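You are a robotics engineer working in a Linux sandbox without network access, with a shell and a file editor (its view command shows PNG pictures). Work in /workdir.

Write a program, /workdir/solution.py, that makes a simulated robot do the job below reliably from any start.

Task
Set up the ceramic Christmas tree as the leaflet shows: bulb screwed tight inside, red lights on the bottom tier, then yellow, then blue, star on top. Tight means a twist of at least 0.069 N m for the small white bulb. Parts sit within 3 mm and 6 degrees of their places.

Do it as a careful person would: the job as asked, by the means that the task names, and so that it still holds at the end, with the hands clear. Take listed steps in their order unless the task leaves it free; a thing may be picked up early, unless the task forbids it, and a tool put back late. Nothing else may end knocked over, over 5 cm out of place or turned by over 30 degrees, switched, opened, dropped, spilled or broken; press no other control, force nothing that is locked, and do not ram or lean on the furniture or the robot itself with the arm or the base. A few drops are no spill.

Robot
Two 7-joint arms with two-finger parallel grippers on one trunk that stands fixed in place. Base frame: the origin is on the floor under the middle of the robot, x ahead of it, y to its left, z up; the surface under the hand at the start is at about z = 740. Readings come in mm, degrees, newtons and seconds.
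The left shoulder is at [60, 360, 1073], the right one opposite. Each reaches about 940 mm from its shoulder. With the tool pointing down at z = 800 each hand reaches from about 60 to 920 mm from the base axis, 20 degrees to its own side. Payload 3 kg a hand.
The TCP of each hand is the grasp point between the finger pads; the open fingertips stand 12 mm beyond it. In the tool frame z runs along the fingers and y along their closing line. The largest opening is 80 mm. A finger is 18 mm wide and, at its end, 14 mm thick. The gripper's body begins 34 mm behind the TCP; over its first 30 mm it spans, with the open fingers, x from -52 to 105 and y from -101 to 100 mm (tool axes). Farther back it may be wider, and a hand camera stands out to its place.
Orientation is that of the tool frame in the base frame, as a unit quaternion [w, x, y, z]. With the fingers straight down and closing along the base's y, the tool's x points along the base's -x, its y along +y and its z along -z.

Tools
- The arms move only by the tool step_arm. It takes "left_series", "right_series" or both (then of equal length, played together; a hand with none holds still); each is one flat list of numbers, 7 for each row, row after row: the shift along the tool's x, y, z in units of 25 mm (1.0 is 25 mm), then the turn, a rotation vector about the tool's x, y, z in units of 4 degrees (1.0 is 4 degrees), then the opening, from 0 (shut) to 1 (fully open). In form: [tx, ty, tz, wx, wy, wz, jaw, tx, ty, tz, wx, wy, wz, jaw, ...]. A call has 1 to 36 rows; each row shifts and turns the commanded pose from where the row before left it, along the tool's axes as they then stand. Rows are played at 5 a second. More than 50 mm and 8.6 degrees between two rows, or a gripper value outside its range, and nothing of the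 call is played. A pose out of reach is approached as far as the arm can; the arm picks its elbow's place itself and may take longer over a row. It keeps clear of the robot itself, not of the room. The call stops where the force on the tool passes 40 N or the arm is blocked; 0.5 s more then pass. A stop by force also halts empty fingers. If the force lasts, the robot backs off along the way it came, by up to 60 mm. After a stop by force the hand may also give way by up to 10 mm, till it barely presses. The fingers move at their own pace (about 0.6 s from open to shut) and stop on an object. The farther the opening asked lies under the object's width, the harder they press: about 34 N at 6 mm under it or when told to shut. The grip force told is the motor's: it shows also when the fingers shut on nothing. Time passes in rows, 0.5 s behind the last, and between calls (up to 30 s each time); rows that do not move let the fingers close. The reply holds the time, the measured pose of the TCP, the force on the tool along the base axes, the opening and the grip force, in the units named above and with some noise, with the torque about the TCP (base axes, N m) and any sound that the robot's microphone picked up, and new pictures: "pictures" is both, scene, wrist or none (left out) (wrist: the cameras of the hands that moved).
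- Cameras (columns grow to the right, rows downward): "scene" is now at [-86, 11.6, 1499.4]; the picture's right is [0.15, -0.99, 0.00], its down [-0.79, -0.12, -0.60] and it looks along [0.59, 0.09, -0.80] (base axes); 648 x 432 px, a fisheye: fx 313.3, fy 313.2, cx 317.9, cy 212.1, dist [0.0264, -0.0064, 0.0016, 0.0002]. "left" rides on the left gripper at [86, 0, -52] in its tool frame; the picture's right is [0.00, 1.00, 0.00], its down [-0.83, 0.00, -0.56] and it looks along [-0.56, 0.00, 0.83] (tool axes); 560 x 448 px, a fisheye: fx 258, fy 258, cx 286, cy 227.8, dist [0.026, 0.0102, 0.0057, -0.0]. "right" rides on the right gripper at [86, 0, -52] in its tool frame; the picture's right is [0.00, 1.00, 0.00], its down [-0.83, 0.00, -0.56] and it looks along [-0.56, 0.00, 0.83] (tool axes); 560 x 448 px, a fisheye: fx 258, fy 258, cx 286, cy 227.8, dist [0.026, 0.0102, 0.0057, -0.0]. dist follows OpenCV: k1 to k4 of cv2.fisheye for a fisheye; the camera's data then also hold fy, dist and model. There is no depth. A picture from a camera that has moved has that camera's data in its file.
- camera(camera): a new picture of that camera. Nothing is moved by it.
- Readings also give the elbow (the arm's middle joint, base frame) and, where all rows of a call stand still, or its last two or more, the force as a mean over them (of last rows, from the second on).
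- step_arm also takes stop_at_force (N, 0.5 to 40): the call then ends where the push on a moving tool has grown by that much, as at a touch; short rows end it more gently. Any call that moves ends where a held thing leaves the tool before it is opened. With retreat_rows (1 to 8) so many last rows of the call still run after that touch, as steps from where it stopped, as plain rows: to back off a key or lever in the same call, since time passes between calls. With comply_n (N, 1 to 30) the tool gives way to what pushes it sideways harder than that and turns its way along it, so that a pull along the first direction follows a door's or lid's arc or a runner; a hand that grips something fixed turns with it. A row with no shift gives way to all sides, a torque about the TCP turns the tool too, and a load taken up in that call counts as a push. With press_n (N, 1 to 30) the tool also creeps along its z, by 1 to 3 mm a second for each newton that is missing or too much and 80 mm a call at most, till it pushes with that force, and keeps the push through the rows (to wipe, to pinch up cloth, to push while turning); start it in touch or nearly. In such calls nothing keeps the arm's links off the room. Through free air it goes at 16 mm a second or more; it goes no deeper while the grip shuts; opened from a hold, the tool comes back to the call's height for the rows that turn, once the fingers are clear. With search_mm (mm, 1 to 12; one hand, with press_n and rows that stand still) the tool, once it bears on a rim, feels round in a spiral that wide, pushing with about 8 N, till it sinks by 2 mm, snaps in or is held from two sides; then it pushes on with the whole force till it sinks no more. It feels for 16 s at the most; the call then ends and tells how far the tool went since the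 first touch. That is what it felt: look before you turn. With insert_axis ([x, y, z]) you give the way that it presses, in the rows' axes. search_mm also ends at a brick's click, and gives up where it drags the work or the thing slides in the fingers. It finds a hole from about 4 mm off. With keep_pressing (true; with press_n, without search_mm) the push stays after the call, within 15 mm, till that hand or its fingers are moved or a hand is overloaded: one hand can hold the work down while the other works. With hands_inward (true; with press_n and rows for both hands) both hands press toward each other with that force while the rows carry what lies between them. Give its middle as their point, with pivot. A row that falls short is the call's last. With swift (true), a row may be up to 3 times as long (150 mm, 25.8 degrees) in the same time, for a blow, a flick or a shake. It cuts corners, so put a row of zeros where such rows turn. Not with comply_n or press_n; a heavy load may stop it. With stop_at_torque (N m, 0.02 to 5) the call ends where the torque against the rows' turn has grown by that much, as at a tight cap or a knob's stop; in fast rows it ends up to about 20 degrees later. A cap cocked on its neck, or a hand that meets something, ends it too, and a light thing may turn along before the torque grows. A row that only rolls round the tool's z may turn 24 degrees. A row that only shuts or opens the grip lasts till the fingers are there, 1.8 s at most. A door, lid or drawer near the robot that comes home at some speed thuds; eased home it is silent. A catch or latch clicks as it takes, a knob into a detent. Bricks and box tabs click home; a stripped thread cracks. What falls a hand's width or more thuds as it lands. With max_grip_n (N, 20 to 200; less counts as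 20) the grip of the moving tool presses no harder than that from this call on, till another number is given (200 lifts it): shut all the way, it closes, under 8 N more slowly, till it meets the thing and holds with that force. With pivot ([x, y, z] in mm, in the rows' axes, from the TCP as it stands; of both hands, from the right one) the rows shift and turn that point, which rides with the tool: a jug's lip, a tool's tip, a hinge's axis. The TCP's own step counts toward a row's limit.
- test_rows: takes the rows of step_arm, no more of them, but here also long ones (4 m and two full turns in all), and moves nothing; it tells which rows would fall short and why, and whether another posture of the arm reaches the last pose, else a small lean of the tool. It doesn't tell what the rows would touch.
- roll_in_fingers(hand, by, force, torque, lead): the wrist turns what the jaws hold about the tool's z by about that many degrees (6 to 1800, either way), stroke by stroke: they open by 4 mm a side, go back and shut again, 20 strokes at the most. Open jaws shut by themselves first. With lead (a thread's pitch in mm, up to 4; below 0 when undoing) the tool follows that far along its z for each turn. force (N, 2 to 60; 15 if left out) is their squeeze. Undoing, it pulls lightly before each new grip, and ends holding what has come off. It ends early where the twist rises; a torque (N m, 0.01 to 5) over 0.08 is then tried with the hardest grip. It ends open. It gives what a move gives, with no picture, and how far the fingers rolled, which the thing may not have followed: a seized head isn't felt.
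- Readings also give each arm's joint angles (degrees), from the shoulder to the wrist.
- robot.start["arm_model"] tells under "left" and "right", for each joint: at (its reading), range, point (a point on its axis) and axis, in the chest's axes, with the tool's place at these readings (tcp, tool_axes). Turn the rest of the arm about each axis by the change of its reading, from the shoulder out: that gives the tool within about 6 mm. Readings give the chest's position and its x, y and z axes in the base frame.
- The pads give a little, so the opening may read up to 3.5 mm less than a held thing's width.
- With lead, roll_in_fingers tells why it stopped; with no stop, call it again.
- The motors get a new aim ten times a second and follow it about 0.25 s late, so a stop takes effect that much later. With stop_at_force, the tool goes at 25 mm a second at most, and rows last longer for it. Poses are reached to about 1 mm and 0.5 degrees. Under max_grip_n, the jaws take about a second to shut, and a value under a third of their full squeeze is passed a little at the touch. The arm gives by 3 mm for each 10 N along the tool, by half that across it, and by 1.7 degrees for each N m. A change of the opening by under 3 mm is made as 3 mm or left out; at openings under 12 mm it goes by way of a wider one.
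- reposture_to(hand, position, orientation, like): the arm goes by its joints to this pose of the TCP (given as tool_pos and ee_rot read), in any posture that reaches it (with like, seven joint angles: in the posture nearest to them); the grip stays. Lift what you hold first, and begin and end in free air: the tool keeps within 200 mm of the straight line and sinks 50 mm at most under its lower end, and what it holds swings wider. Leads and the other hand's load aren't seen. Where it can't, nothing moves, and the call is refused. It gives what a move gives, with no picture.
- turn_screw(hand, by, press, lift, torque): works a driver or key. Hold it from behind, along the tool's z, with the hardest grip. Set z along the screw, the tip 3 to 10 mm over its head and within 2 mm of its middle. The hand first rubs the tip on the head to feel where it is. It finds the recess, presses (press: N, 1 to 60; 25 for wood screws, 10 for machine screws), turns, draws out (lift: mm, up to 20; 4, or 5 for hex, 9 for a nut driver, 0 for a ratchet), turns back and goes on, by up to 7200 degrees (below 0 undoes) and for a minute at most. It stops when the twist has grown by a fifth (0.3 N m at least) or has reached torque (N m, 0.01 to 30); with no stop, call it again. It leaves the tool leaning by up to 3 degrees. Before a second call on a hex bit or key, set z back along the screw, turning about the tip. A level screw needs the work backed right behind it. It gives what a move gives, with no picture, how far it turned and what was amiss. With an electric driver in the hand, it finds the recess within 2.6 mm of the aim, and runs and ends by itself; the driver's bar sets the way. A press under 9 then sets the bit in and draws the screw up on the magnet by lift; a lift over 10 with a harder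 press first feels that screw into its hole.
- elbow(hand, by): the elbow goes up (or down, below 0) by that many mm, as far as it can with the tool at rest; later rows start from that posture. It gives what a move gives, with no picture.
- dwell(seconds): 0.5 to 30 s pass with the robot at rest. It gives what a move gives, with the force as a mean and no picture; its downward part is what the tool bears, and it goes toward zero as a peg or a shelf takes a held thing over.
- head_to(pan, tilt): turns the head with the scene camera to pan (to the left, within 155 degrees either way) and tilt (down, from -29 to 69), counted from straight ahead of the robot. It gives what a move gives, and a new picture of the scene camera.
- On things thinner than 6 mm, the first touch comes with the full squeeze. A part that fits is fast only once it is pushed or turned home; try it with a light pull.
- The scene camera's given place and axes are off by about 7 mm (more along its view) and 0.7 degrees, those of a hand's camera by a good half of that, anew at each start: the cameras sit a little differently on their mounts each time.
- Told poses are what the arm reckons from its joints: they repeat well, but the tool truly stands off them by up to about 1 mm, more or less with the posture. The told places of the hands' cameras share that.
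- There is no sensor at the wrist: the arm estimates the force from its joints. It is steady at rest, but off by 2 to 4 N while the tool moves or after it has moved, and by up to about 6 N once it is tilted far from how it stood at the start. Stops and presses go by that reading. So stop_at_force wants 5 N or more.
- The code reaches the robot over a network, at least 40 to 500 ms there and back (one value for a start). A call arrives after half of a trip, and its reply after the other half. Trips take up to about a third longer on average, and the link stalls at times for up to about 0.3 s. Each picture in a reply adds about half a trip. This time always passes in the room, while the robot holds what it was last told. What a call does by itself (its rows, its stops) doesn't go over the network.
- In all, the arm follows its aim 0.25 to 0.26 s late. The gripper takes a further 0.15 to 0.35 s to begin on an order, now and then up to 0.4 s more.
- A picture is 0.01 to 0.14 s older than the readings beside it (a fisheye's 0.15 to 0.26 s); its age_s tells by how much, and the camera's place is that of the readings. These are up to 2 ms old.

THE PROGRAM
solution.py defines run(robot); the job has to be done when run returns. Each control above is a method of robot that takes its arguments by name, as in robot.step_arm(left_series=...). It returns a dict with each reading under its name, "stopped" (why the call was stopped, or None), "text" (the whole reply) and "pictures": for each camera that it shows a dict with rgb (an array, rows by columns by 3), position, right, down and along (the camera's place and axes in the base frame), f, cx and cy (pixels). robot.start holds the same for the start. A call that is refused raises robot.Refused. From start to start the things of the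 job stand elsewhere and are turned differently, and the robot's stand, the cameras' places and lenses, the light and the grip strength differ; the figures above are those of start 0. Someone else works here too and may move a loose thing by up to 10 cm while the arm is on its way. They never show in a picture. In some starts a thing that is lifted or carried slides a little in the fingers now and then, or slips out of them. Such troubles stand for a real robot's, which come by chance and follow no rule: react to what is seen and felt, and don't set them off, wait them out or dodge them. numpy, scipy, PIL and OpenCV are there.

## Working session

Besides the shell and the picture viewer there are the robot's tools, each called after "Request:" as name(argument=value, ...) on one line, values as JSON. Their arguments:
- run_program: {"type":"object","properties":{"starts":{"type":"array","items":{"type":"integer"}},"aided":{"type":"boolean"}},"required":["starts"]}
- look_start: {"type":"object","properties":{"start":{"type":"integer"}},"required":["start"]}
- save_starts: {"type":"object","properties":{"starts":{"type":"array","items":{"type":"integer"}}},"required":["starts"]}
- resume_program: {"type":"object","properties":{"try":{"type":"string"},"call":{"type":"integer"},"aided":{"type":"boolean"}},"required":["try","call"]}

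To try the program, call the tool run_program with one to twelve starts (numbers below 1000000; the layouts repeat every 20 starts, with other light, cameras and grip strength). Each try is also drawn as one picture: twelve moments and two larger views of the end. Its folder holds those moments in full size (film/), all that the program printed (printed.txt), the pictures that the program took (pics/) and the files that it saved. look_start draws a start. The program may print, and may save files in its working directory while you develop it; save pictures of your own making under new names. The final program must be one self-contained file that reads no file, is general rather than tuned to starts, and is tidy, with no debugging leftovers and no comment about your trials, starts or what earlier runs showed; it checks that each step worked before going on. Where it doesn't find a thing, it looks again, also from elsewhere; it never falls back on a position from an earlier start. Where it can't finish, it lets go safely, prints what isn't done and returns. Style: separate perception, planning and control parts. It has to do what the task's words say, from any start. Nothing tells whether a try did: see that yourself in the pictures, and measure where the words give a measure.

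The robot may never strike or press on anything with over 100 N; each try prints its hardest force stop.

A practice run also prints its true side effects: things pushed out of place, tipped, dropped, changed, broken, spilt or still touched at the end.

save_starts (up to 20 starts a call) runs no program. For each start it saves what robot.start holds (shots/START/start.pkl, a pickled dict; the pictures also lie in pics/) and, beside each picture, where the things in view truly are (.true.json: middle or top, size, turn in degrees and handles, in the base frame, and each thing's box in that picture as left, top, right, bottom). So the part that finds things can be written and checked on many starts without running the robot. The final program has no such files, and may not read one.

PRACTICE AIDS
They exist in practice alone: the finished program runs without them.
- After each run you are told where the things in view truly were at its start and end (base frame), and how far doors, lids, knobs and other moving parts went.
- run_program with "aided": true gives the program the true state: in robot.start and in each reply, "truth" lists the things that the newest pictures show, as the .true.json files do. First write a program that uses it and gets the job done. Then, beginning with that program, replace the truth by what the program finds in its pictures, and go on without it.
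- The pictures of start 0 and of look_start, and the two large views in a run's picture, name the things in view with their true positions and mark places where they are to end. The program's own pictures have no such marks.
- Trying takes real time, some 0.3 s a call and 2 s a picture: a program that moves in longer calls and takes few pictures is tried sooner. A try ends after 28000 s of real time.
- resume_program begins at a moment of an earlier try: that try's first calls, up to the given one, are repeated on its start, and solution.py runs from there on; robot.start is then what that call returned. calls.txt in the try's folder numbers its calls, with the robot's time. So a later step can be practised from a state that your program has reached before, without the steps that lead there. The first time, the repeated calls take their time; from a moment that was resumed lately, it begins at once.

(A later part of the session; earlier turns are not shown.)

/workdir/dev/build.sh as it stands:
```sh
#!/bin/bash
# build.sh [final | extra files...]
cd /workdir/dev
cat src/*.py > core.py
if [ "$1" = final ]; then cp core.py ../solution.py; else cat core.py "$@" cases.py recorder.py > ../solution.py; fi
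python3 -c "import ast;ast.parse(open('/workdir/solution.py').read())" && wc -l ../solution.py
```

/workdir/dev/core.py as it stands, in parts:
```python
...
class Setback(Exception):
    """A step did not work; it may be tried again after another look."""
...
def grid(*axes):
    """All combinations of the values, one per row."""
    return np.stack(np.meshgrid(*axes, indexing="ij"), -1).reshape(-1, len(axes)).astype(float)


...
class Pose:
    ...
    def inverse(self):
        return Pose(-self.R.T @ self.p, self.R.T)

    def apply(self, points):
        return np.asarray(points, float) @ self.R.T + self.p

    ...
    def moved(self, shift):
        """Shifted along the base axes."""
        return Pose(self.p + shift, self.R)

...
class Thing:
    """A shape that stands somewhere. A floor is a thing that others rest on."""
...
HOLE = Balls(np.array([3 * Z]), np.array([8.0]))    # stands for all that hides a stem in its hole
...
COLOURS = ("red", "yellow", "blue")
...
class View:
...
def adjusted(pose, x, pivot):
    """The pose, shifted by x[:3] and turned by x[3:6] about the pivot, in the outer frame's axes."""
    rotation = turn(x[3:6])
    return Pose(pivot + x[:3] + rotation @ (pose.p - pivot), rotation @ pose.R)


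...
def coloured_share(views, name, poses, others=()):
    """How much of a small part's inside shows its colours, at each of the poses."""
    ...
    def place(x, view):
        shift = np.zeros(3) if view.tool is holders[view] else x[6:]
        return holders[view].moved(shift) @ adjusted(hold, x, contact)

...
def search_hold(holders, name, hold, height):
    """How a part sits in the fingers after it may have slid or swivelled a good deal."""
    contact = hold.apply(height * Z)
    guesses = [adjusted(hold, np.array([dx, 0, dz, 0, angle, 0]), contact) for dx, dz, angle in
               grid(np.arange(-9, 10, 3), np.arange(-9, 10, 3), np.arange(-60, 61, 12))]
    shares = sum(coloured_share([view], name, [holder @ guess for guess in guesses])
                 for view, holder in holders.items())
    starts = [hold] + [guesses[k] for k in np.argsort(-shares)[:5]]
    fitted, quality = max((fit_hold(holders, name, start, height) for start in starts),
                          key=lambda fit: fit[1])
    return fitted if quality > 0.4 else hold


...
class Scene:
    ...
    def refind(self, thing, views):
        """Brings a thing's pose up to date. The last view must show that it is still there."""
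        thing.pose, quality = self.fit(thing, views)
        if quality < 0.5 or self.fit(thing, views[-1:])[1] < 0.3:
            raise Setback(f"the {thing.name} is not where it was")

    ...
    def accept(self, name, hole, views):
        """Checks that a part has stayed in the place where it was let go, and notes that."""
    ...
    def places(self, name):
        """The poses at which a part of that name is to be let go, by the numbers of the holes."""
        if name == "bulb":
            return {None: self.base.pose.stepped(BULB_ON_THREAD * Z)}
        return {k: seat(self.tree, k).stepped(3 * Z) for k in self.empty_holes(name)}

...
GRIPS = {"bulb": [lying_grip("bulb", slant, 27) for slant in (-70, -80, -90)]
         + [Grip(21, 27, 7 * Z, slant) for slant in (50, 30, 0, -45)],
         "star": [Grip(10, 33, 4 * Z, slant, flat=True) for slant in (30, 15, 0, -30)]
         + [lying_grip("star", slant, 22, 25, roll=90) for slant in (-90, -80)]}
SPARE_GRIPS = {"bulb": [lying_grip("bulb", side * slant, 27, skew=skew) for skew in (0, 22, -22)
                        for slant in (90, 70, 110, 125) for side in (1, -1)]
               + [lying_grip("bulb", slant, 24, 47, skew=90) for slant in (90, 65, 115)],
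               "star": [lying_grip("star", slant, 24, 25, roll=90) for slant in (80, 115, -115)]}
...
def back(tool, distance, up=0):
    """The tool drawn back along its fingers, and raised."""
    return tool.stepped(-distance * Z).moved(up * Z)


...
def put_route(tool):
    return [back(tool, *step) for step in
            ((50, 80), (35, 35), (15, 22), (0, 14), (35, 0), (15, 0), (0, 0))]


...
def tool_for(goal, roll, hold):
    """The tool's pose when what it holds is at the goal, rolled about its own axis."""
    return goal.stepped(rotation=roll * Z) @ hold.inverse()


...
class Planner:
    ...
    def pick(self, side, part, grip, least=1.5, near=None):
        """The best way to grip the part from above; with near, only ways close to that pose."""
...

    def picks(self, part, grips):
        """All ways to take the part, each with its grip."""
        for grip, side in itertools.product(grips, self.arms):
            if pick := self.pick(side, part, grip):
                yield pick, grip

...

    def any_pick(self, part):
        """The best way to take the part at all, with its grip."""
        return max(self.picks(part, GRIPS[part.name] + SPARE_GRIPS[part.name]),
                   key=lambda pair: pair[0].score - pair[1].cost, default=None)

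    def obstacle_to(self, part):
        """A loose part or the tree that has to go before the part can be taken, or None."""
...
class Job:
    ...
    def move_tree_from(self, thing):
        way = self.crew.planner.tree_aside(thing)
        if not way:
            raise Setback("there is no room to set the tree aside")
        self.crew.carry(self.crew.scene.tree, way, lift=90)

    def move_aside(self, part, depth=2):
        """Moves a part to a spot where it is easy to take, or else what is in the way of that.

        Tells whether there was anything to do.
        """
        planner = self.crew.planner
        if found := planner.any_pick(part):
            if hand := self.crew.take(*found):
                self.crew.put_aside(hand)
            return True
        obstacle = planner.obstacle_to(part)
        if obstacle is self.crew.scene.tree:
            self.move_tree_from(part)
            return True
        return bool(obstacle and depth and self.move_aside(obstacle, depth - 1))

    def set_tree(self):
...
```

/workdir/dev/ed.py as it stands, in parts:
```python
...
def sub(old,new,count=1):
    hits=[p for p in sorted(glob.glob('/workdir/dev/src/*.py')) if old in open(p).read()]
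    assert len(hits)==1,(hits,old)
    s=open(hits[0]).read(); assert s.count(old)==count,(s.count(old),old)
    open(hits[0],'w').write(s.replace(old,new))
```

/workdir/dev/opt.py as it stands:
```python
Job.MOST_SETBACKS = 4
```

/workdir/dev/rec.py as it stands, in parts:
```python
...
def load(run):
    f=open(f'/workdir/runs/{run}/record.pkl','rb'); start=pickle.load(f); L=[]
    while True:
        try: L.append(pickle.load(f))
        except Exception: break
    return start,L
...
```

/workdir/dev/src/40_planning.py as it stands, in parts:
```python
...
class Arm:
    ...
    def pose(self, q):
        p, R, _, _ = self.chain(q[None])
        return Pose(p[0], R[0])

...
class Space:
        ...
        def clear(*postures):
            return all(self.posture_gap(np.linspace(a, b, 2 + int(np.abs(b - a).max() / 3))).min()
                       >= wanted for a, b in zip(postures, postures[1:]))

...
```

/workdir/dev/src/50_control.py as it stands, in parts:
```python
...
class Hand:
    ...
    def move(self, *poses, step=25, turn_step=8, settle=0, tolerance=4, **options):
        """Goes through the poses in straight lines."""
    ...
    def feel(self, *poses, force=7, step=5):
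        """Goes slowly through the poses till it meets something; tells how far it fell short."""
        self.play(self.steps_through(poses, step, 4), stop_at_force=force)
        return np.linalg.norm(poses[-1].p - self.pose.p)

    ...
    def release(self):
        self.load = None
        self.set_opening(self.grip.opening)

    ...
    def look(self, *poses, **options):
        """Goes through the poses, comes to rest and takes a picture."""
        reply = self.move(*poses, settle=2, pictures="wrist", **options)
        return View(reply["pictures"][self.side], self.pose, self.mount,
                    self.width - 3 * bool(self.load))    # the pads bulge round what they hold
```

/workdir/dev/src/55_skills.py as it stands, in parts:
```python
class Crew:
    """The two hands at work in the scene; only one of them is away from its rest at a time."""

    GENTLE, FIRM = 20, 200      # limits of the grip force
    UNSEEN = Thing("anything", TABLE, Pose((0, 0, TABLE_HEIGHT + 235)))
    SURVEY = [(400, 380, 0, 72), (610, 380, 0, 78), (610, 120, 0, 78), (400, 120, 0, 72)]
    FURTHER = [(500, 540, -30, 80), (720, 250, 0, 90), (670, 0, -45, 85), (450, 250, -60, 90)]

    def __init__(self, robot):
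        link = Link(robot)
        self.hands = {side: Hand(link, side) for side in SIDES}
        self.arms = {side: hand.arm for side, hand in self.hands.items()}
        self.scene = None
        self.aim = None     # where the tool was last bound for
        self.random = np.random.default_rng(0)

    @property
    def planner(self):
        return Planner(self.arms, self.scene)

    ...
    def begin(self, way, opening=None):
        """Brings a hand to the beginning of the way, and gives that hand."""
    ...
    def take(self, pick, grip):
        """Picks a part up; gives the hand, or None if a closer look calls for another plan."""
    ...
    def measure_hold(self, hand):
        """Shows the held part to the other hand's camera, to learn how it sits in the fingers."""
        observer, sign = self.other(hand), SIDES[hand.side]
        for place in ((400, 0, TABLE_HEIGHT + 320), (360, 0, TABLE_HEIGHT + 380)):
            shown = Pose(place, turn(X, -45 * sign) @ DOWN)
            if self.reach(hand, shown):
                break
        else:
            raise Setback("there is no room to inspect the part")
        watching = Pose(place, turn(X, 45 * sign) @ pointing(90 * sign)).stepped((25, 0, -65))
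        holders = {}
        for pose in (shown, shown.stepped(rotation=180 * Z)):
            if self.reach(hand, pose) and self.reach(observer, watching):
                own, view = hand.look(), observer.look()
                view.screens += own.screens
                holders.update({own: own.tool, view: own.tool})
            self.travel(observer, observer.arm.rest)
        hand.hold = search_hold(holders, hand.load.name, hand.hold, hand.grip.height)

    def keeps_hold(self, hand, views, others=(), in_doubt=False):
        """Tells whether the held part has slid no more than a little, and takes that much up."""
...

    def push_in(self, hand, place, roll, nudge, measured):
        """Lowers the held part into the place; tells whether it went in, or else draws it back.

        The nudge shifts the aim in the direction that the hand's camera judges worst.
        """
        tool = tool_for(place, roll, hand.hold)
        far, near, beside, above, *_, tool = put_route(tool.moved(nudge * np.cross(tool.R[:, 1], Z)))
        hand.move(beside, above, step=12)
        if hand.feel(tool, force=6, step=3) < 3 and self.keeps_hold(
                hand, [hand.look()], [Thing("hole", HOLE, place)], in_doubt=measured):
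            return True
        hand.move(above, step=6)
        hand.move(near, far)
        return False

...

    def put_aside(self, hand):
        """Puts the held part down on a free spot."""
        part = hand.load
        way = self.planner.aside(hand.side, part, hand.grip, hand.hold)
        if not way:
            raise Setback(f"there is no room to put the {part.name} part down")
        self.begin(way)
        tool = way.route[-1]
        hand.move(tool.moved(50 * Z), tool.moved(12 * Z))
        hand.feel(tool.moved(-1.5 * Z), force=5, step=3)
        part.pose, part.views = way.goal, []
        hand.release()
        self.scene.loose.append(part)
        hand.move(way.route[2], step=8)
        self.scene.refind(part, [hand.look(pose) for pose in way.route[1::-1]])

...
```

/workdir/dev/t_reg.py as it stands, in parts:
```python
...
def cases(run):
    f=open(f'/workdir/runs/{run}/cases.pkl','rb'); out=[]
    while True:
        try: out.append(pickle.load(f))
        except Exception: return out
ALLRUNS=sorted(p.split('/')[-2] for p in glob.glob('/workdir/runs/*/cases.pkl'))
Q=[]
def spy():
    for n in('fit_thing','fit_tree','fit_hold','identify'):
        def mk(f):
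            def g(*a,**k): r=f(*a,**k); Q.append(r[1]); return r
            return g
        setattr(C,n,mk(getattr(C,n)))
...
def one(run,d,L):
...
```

```bash
cd /workdir/dev; export OMP_NUM_THREADS=1 OPENBLAS_NUM_THREADS=1; cat > e4.py <<'E'
from ed import sub
import re
s=open('src/55_skills.py').read()
a=s.index('    def push_in('); b=s.index('    def put_aside(')
s=s[:a]+'''    def push_in(self, hand, place, roll, nudges, measured):
        """Lowers the held part into the place; tells whether it went in, or else draws it back.

        The nudges shift the aim, first of all in the direction that the hand's camera judges worst.
        """
        far, near, beside, *_ = put_route(tool_for(place, roll, hand.hold))
        across, slack = beside.R[:, 1], 3 if hand.load.name == "bulb" else 2.2
        hand.move(beside, step=12)
        for nudge in np.array(nudges) @ (np.cross(across, Z), across):
            *_, above, _, _, tool = put_route(tool_for(place.moved(nudge), roll, hand.hold))
            hand.move(above, step=12)
            if hand.feel(tool, force=6, step=3) < slack and self.keeps_hold(
                    hand, [hand.look()], [Thing("hole", HOLE, place)], in_doubt=measured):
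                return True
            if not self.keeps_hold(hand, [hand.look(above, step=6)], in_doubt=True):
                break
        hand.move(near, far)
        return False

    def insert(self, hand):
        """Puts the held part into its place; tells whether there was a way to."""
        scene, part = self.scene, hand.load
        host = scene.base if part.name == "bulb" else scene.tree
        seen_end_on = part.name in COLOURS and part.pose.tilt > 45
        for attempt, nudges in enumerate(self.NUDGES):
            if measured := attempt > 0 or seen_end_on:
                self.measure_hold(hand)
            put = self.planner.put(hand.side, part.name, hand.grip, hand.hold, least=0.3)
            if not put:
                return False
            self.begin(put)
            views = [hand.look(pose) for pose in put.route[:2]]
            scene.refind(host, views)
            if (self.keeps_hold(hand, views) or attempt > 0) and self.push_in(
                    hand, scene.places(part.name)[put.goal], put.roll, nudges, measured):
                far, near = put_route(hand.pose)[:2]
                hand.release()
                hand.move(back(hand.pose, 35), step=10)
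                scene.accept(part.name, put.goal, [hand.look(near), hand.look(far)])
                return True
        raise Setback(f"the {part.name} part doesn't go in")

'''+s[b:]
open('src/55_skills.py','w').write(s)
sub('''    FURTHER = [(500, 540, -30, 80), (720, 250, 0, 90), (670, 0, -45, 85), (450, 250, -60, 90)]
''','''    FURTHER = [(500, 540, -30, 80), (720, 250, 0, 90), (670, 0, -45, 85), (450, 250, -60, 90)]
    NUDGES = [[(0, 0)], [(0, 0), (1.7, 0), (-1.7, 0)],
              [(0, 0), (0, 1.5), (0, -1.5), (3.2, 0), (-3.2, 0)],
              [(0, 0), (1.7, 1.5), (-1.7, 1.5), (1.7, -1.5), (-1.7, -1.5)]]
''')
sub('''        hand.hold = search_hold(holders, hand.load.name, hand.hold, hand.grip.height)
''','''        hold = search_hold(holders, hand.load.name, hand.hold, hand.grip.height)
        hand.load.pose, hand.hold = hand.load.pose @ hand.hold.inverse() @ hold, hold
''')
sub('''    """How a part sits in the fingers after it may have slid or swivelled a good deal."""
    contact = hold.apply(height * Z)
    guesses = [adjusted(hold, np.array([dx, 0, dz, 0, angle, 0]), contact) for dx, dz, angle in
               grid(np.arange(-9, 10, 3), np.arange(-9, 10, 3), np.arange(-60, 61, 12))]
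    shares = sum(coloured_share([view], name, [holder @ guess for guess in guesses])
                 for view, holder in holders.items())
    starts = [hold] + [guesses[k] for k in np.argsort(-shares)[:5]]
''','''    """How a part sits in the fingers; it may have slid or swivelled, or be the wrong way round."""
    contact, starts = hold.apply(height * Z), [hold]
    for flip in (0, 180):
        guesses = [adjusted(hold, np.array([dx, 0, dz, 0, flip + angle, 0]), contact) for dx, dz, angle
                   in grid(np.arange(-9, 10, 3), np.arange(-9, 10, 3), np.arange(-60, 61, 12))]
        shares = sum(coloured_share([view], name, [holder @ guess for guess in guesses])
                     for view, holder in holders.items())
        starts += [guesses[k] for k in np.argsort(-shares)[:4]]
''')
sub('''    def picks(self, part, grips):
        """All ways to take the part, each with its grip."""
        for grip, side in itertools.product(grips, self.arms):
            if pick := self.pick(side, part, grip):''','''    def picks(self, part, grips, least=1.5):
        """All ways to take the part, each with its grip."""
        for grip, side in itertools.product(grips, self.arms):
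            if pick := self.pick(side, part, grip, least):''')
sub('''    def any_pick(self, part):
        """The best way to take the part at all, with its grip."""
        return max(self.picks(part, GRIPS[part.name] + SPARE_GRIPS[part.name]),''','''    def any_pick(self, part, least=1.5):
        """The best way to take the part at all, with its grip."""
        return max(self.picks(part, GRIPS[part.name] + SPARE_GRIPS[part.name], least),''')
sub('''        if found := planner.any_pick(part):
            if hand := self.crew.take(*found):
                self.crew.put_aside(hand)
            return True
        obstacle = planner.obstacle_to(part)
        if obstacle is self.crew.scene.tree:
            self.move_tree_from(part)
            return True
        return bool(obstacle and depth and self.move_aside(obstacle, depth - 1))
''','''        found = planner.any_pick(part)
        obstacle = None if found else planner.obstacle_to(part)
        if obstacle is self.crew.scene.tree:
            self.move_tree_from(part)
            return True
        if obstacle and depth and self.move_aside(obstacle, depth - 1):
            return True
        found = found or planner.any_pick(part, least=0.4)
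        if found and (hand := self.crew.take(*found)):
            self.crew.put_aside(hand)
        return bool(found)
''')
E
python e4.py; ./build.sh devlog.py opt.py; cat > s12.py <<'E'
from t_reg import *
spy()
for run in ALLRUNS:
    L=load(run)[1]; out=[]
    for d in cases(run):
        if d['kind']=='search_hold':
            Q.clear(); r=one(run,d,L); q=Q[1:]
            out.append('%s%d:%.2f/%.2f e%.1f'%(d['name'][0],d['n'],max(q[:5]),max(q[5:]),np.linalg.norm(r['e'])))
    if out: print(run[1:],' '.join(out))
E
time python s12.py; cat synth.py
```

```text
2346 ../solution.py
19_start20 y293:0.77/0.48 e1.3 b531:0.94/0.32 e0.7 b554:0.94/0.35 e0.4 b578:0.92/0.36 e0.7 b601:0.92/0.37 e0.5 b715:0.87/0.39 e1.7 b738:0.90/0.37 e1.6 b761:0.78/0.40 e1.3 b784:0.82/0.44 e0.8
19_start22 r340:0.93/0.40 e0.7 r382:0.91/0.40 e0.5 y429:0.81/0.41 e1.5 y570:0.73/0.40 e0.7
26_start22 b487:0.94/0.40 e0.4
26_start38 r250:0.92/0.38 e0.5
28_start50 r168:0.94/0.47 e0.5 y437:0.77/0.64 e0.8
29_start46 y347:0.87/0.42 e0.8
30_start57 r311:0.91/0.41 e0.8 r343:0.87/0.39 e0.4 y399:0.77/0.39 e0.2
30_start75 b82:0.86/0.31 e0.9 y326:0.80/0.58 e1.4 s573:0.69/0.49 e1.0
32_start43 b101:0.91/0.38 e1.1
32_start49 r162:0.95/0.39 e1.2 r190:0.95/0.38 e1.1 y329:0.93/0.44 e0.9 y373:0.83/0.36 e0.6 y397:0.84/0.31 e0.5 y421:0.84/0.35 e0.6 y445:0.83/0.36 e0.6 b587:0.87/0.35 e1.1 s670:0.77/0.60 e1.1
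32_start52 r159:0.94/0.35 e0.6 y418:0.92/0.45 e1.4 s561:0.72/0.45 e1.3 s586:0.71/0.57 e1.3 s611:0.75/0.51 e0.6 s636:0.73/0.57 e0.7
32_start56 r317:0.83/0.45 e1.3 y428:0.67/0.38 e0.8
32_start70 y330:0.88/0.37 e0.2 y442:0.52/0.67 e1.2 y469:0.51/0.76 e1.1 y496:0.51/0.75 e0.8 y521:0.52/0.69 e0.8 y546:0.46/0.88 e0.4
from rec import *; import core as C,time,os
from core import *
ST=pickle.load(open('/workdir/shots/0/start.pkl','rb'))
ARMS={s:Arm(ST,s) for s in SIDES}
HEAD={(1,'red'):-9,(2,'red'):178,(3,'red'):-15,(10,'yellow'):172,(11,'blue'):-13,(12,'yellow'):-153,(13,'red'):0,(14,'blue'):179,(17,'red'):26,(17,'blue'):18,
      (0,'bulb'):-133,(1,'bulb'):-3,(2,'bulb'):-46,(3,'bulb'):-166,(6,'bulb'):-35,(10,'bulb'):56,(11,'bulb'):-142,(12,'bulb'):100,(13,'bulb'):135,(14,'bulb'):44,(16,'bulb'):85,(17,'bulb'):-98,(4,'bulb'):31,(5,'bulb'):-82,(5,'yellow'):36,(7,'bulb'):93,(8,'bulb'):107,(8,'yellow'):178,(9,'bulb'):-155,(9,'red'):2,(15,'bulb'):107,(15,'yellow'):3,(19,'bulb'):61,(18,'bulb'):170,(18,'red'):163}
JIT=1
def scene(s,rng=None):
    rng=rng or np.random.default_rng(s)
    T=truth(s); g=lambda n:[t for t in T if short(t['name'])==n]; star=g('star')[0]
    S=Scene.__new__(Scene)
    tt=Pose((*star['centre'][:2],752),turn(Z,star['yaw']+90))@Pose((-50,360,-3))
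    S.tray=Thing('tray',TRAY,tt,True); S.table=Thing('table',TABLE,tt.stepped(-9*Z),True); S.racks=[Thing('rack',r,tt) for r in RACKS]
    S.leaflet=Thing('leaflet',LEAFLET,tt.stepped((172,150 if s==18 else 0,-9))); S.bulb_in=False; S.filled=set()
    b=g('base')[0]; S.base=Thing('base',BASE,Pose((*b['centre'][:2],749))); t=g('tree')[0]; S.tree=Thing('tree',TREE,Pose((*t['centre'][:2],749),turn(Z,t['yaw'])))
    S.loose=[]; S.held=[]; S.mishaps=[]
    if os.path.exists('scene_%d.pkl'%s): S.leaflet.pose=pickle.load(open('scene_%d.pkl'%s,'rb'))['leaf']
    for t in T:
        n=short(t['name'])
        if n in('base','tree'): continue
        c=np.array(t['centre']); L={'bulb':47,'star':56}.get(n,34)
        if t['tilt']<20: R=turn(Z,t['yaw']); c[2]=t['foot_top_z'][0]+L/2
        else:
            R=turn(Z,HEAD.get((s,n),t['yaw']-90 if n=='bulb' else t['yaw']+rng.choice([-90,90])))@turn(Y,t['tilt']); fl=S.floor_under(c); r=10.5 if n=='bulb' else 5.8
            if t['tilt']<95: c[2]=(749 if c[2]-r>744.5 else 740)+r
        if JIT: c[:2]+=rng.normal(0,1.5,2); R=turn(Z,rng.normal(0,3))@R
        S.loose.append(Thing(n,SHAPES[n],Pose(c-L/2*R[:,2],R)))
    return S
real	0m45.726s
user	0m45.184s
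sys	0m0.436s
```

```bash
cd /workdir/dev; ls; cat opt.py; cat build.sh; wc -l src/*.py; nproc; free -g
```

```text
a.png
aug.py
b.png
b442.png
b546.png
ba0.pkl
ba0.py
ba1.pkl
ba1.py
ba2.pkl
ba2.py
build.sh
c.png
cal2.pkl
cal2.py
calls.py
cam.py
cases.py
col.pkl
col1.py
collect1.py
core.py
d1.py
d2.py
d3.py
d4.py
d5.py
d6.py
d7.py
devlog.py
dump.py
dump_019_start20.pkl
dump_019_start22.pkl
e1.py
e2.py
e3.py
e4.py
e5.py
e6.py
ed.py
exp1.py
fing0.py
fing1.pkl
fing1.py
fing2.pkl
fing2.py
geo0.py
geo1.py
hb0.pkl
hb0.py
hb1.py
jumps.py
kin.py
leaf0.py
leaf1.py
lib0.py
lib1.py
m1.pkl
m1.py
m2.py
m3.py
m35.pkl
m_019_start20.pkl
m_026_start22.pkl
m_026_start38.pkl
m_027_start24.pkl
m_027_start25.pkl
m_027_start27.pkl
m_027_start28.pkl
m_027_start29.pkl
m_027_start35.pkl
m_027_start39.pkl
m_029_start55.pkl
mem.txt
o1.txt
o2.txt
opt.py
opt_s.py
rec.py
recorder.py
replay.py
s1.py
s10.py
s11.py
s12.py
s2.py
s3.py
s4.py
s5.py
s6.py
s7.py
s8.py
s9.py
scene_0.pkl
scene_1.pkl
scene_10.pkl
scene_11.pkl
scene_12.pkl
scene_13.pkl
scene_14.pkl
scene_15.pkl
scene_16.pkl
scene_17.pkl
scene_18.pkl
scene_19.pkl
scene_2.pkl
scene_3.pkl
scene_4.pkl
scene_5.pkl
scene_6.pkl
scene_7.pkl
scene_8.pkl
scene_9.pkl
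sh.py
sheet.py
sheet_left_0.jpg
sheet_left_18.jpg
sheet_left_9.jpg
sheet_right_0.jpg
sheet_right_18.jpg
sheet_right_9.jpg
sheet_scene_0.jpg
sheet_scene_18.jpg
sheet_scene_9.jpg
shp0.py
shp1.py
shp2.py
shp3.py
src
src_bak_030
summ.py
surveys.py
synth.py
t10.py
t_a.py
t_aug.py
t_b.py
t_c.py
t_c2.py
t_cast.py
t_col.py
t_d.py
t_hold.py
t_hold2.py
t_hole.py
t_hole2.py
t_ins.py
t_late.py
t_mount.py
t_mount2.py
t_one.py
t_parts.py
t_pick.py
t_pick2.py
t_plan.py
t_prof.py
t_reg.py
t_rep.py
t_scene.py
t_scene2.py
t_show.py
t_stat.py
t_surv.py
t_sv.py
t_sva.py
t_take.py
t_tray.py
t_var.py
t_yaw.py
t_yaw2.py
t_yaw3.py
truth.py
v1.py
v2.py
v3.py
v4.py
v5.py
v6.py
v7.py
Job.MOST_SETBACKS = 4
#!/bin/bash
# build.sh [final | extra files...]
cd /workdir/dev
cat src/*.py > core.py
if [ "$1" = final ]; then cp core.py ../solution.py; else cat core.py "$@" cases.py recorder.py > ../solution.py; fi
python3 -c "import ast;ast.parse(open('/workdir/solution.py').read())" && wc -l ../solution.py
    23 src/00_head.py
   205 src/10_geometry.py
   129 src/20_things.py
   257 src/30_perception.py
   472 src/32_finding.py
   203 src/40_planning.py
   288 src/42_grips.py
   160 src/50_control.py
   324 src/55_skills.py
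   143 src/60_job.py
  2204 total
2
               total        used        free      shared  buff/cache   available
Mem:               3           0           2           0           1           3
Swap:              0           0           0
```

```bash
cd /workdir/dev; export OMP_NUM_THREADS=1 OPENBLAS_NUM_THREADS=1; ./build.sh devlog.py opt.py; (python3 t_plan.py 0 1 2 3 4 5 6 7 8 9 > o1.txt 2>&1 &) ; python3 t_plan.py 10 11 12 13 14 15 16 17 18 19 > o2.txt 2>&1; sleep 20; cut -c1-200 o1.txt | tail -30; cut -c1-200 o2.txt | tail -30
```

```text
2346 ../solution.py
0  buR0(0,0) yR2(0 ASIDE400) TREEl[233,-40|0] rL0(1,2) rR1(2,2) rR0(0,2) rR7(1,0) rR7(0,1) yL7(1,0) yR0(0,0) yR1(0,1) yL0(1,2) bL0(1,0) bR0(1,1) bR2(0 ASIDE312) bR0(1,1) sR0(0,0) 16s
1  buL0(0,0) rL3(0 ASIDE383) yR68(4 ASIDE217) yL3(0 ASIDE351) TREEl[278,-40|0] rL7(1,0) rR0(0,2) rR0(1,2) rR0(0,2) rR15(1 ASIDE103) TREEl[0,90|0] rL4(0,3) yL0(1,0) yR1(0,0) yL0(1,0) yR0(0,1) bL0(4,0) 
2  buL7(0 ASIDE580) buL0(0,0) rL3(0 ASIDE298) rL1(3 ASIDE245) bL2(0 ASIDE432) bL2(0 ASIDE351) TREEl[227,0|0] rL0(1,1) rR0(1,1) rL0(0,3) rR0(0,2) rR56(0 ASIDE337) TREEl[0,90|0] rL5(0,3) yL0(1,0) yL1(1,
3  buL12(0 ASIDE369) buL0(1,1) TREEl[263,-40|0] rR0(1,2) rL0(1,2) rR0(0,2) TREEl[0,30|0] rL0(1,1) rR15(0 ASIDE304) TREEl[0,90|0] rL4(1,2) yR0(0,0) yL0(0,0) yL0(1,1) yR0(0,1) bL0(1,0) bR0(3,1) bR0(1,3)
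4  buL0(1,1) TREEl[291,-40|0] rR0(2,2) rR1(0,3) rL0(1,2) rR0(0,2) rR7(1,0) yR0(2,0) yR1(3,1) yR1(0,2) TREEl[0,-90|0] yR0(0,0) bL0(2,0) bL0(2,1) bR1(1 ASIDE246) bR0(0,0) sR0(0,1) 14s
5  buL11(0 ASIDE232) buR0(1,1) TREEl[275,0|0] rL7(2,0) rL1(1,3) rR0(1,2) rR1(1,3) rL7(1,0) yR5(2,1) yL0(0,0) yR0(0,0) yR1(2,1) bL0(0,0) bR0(0,4) bR0(0,5) sR0(0,0) 15s
6  BASEr[36,0|0] buL0(1,0) TREEl[181,0|0] rR1(0,2) rL0(0,2) rR0(0,2) rL0(1,4) rR1(0,3) yR1(0,0) yR0(0,2) yL0(1,0) yR1(0,4) bL7(1,0) bR0(0,1) bR0(0,1) sR0(0,0) 11s
7  buL0(4,0) TREEl[241,-40|0] rR1(0,2) rL0(1,2) rR1(0,3) rR0(0,3) rL0(1,2) yL0(1,0) yR0(0,0) yR0(1,1) yL1(0,1) bL7(2,0) bL7(2,0) bR0(0,2) sL0(1,0) 10s
8  buL0(0,1) TREEl[178,0|0] rR1(1,2) rL1(1,2) rL7(1,0) rR0(0,2) TREEl[0,-45|0] rR0(0,1) yR5(1,1) yL0(1,0) yR0(1,1) yL1(1,0) bL0(1,0) bL7(1,1) bR1(3 ASIDE120) bR0(0,0) sR0(0,1) 17s
10  buL0(1,1) TREEl[217,-40|0] rL0(1,2) rL0(1,2) rR1(0,2) rR0(1,2) TREEl[0,45|0] rL0(1,1) yL0(1,1) yR1(4,0) yL0(1,1) yL61(0 ASIDE167) TREEl[0,45|0] yL5(0,1) bR0(1,0) bR0(1,1) TREEl[0,-90|0] bR0(0,0) s
11  buL12(0 ASIDE700) buL0(0,1) yR0(1 ASIDE257) TREEl[213,0|0] rL0(0,1) rL0(1,1) rR1(3,3) rR7(1,0) rL7(3,1) yL0(0,0) yL0(1,1) yR0(0,2) yL0(1,2) bR5(2,1) bR7(3,0) bR0(0,3) sR0(0,1) 15s
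12  buL14(0 ASIDE221) buL0(1,1) TREEl[223,0|0] rL0(1,1) rR0(1,3) rL0(1,4) rL1(0,6) TREEl[0,-105|0] rR0(0,1) yL0(1,1) yL0(1,1) yL1(1,0) TREEl[0,-45|0] yL5(0,1) bR0(4,1) bL0(0,0) TREEl[0,75|0] bL0(0,0) 
13  buL0(1,1) TREEl[312,-40|0] rR4(5,2) rL0(0,1) rR0(4,2) rL7(1,1) TREEr[0,75|0] rL0(1,2) yL0(1,0) yR0(2,1) yR0(0,1) yR1(0,0) bL0(1,0) bR0(0,0) bR0(0,4) sR0(0,0) 12s
14  buL0(4,1) TREEl[194,-40|0] rR0(0,1) rR1(1,2) rL7(1,0) rR0(0,3) rL0(1,2) yR1(0,0) yL0(1,0) yL0(1,2) yR0(0,2) bL5(3,1) bR0(5,0) bR0(0,1) sR0(0,2) 12s
15  buL3(2,0) rR3(0 ASIDE229) TREEl[215,-40|0] rL1(0,3) rR1(3,2) rL0(1,2) rR0(0,3) rR0(0,3) yR6(0,6) yL0(2,0) yL1(2,1) yR0(1,0) bL7(1,0) bR0(1,1) bL7(5,4) sL0(1,2) 15s
16  buL0(0,1) TREEl[240,0|0] rL1(2,2) rR1(3,2) rL0(0,2) TREEl[0,45|0] rL0(1,2) TREEl[0,60|0] rL0(2,2) yL1(2,0) yL0(1,1) yL0(1,1) TREEl[0,-60|0] yL1(1,1) bL0(0,0) bR0(0,1) TREEl[0,90|0] bL0(1,0) sL0(0,
17  buL32(6 ASIDE656) buL0(0,1) TREEl[235,-40|0] rL5(0,3) rR0(0,2) rR1(1,3) rR7(2,0) rR0(4,5) yR0(1,0) yR0(2,0) yL0(1,1) yR1(0,2) bL0(0,0) bL0(1,4) bR37(5 ASIDE406) bR4(3,1) sR0(0,0) 14s
18  buL30(1 ASIDE378) buL0(1,1) rR68(3 ASIDE225) rR3(0 ASIDE290) TREEl[238,0|0] rL0(1,2) rR1(0,3) rL0(1,2) rR0(0,2) rR46(1 ASIDE410) rL5(0,5) yR0(2,0) yL1(2,0) yR0(0,1) yR1(5,2) bL0(1,0) bL0(1,2) bL68
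19  buL0(1,0) TREEl[304,-40|0] rL1(1,2) rL0(0,1) rR1(2,4) rR0(0,3) rR7(0,1) yL1(1,0) yR0(0,1) yL1(2,1) yL1(1,1) bR0(5,0) bL0(1,0) bR0(3,1) sR0(0,0) 10s
```

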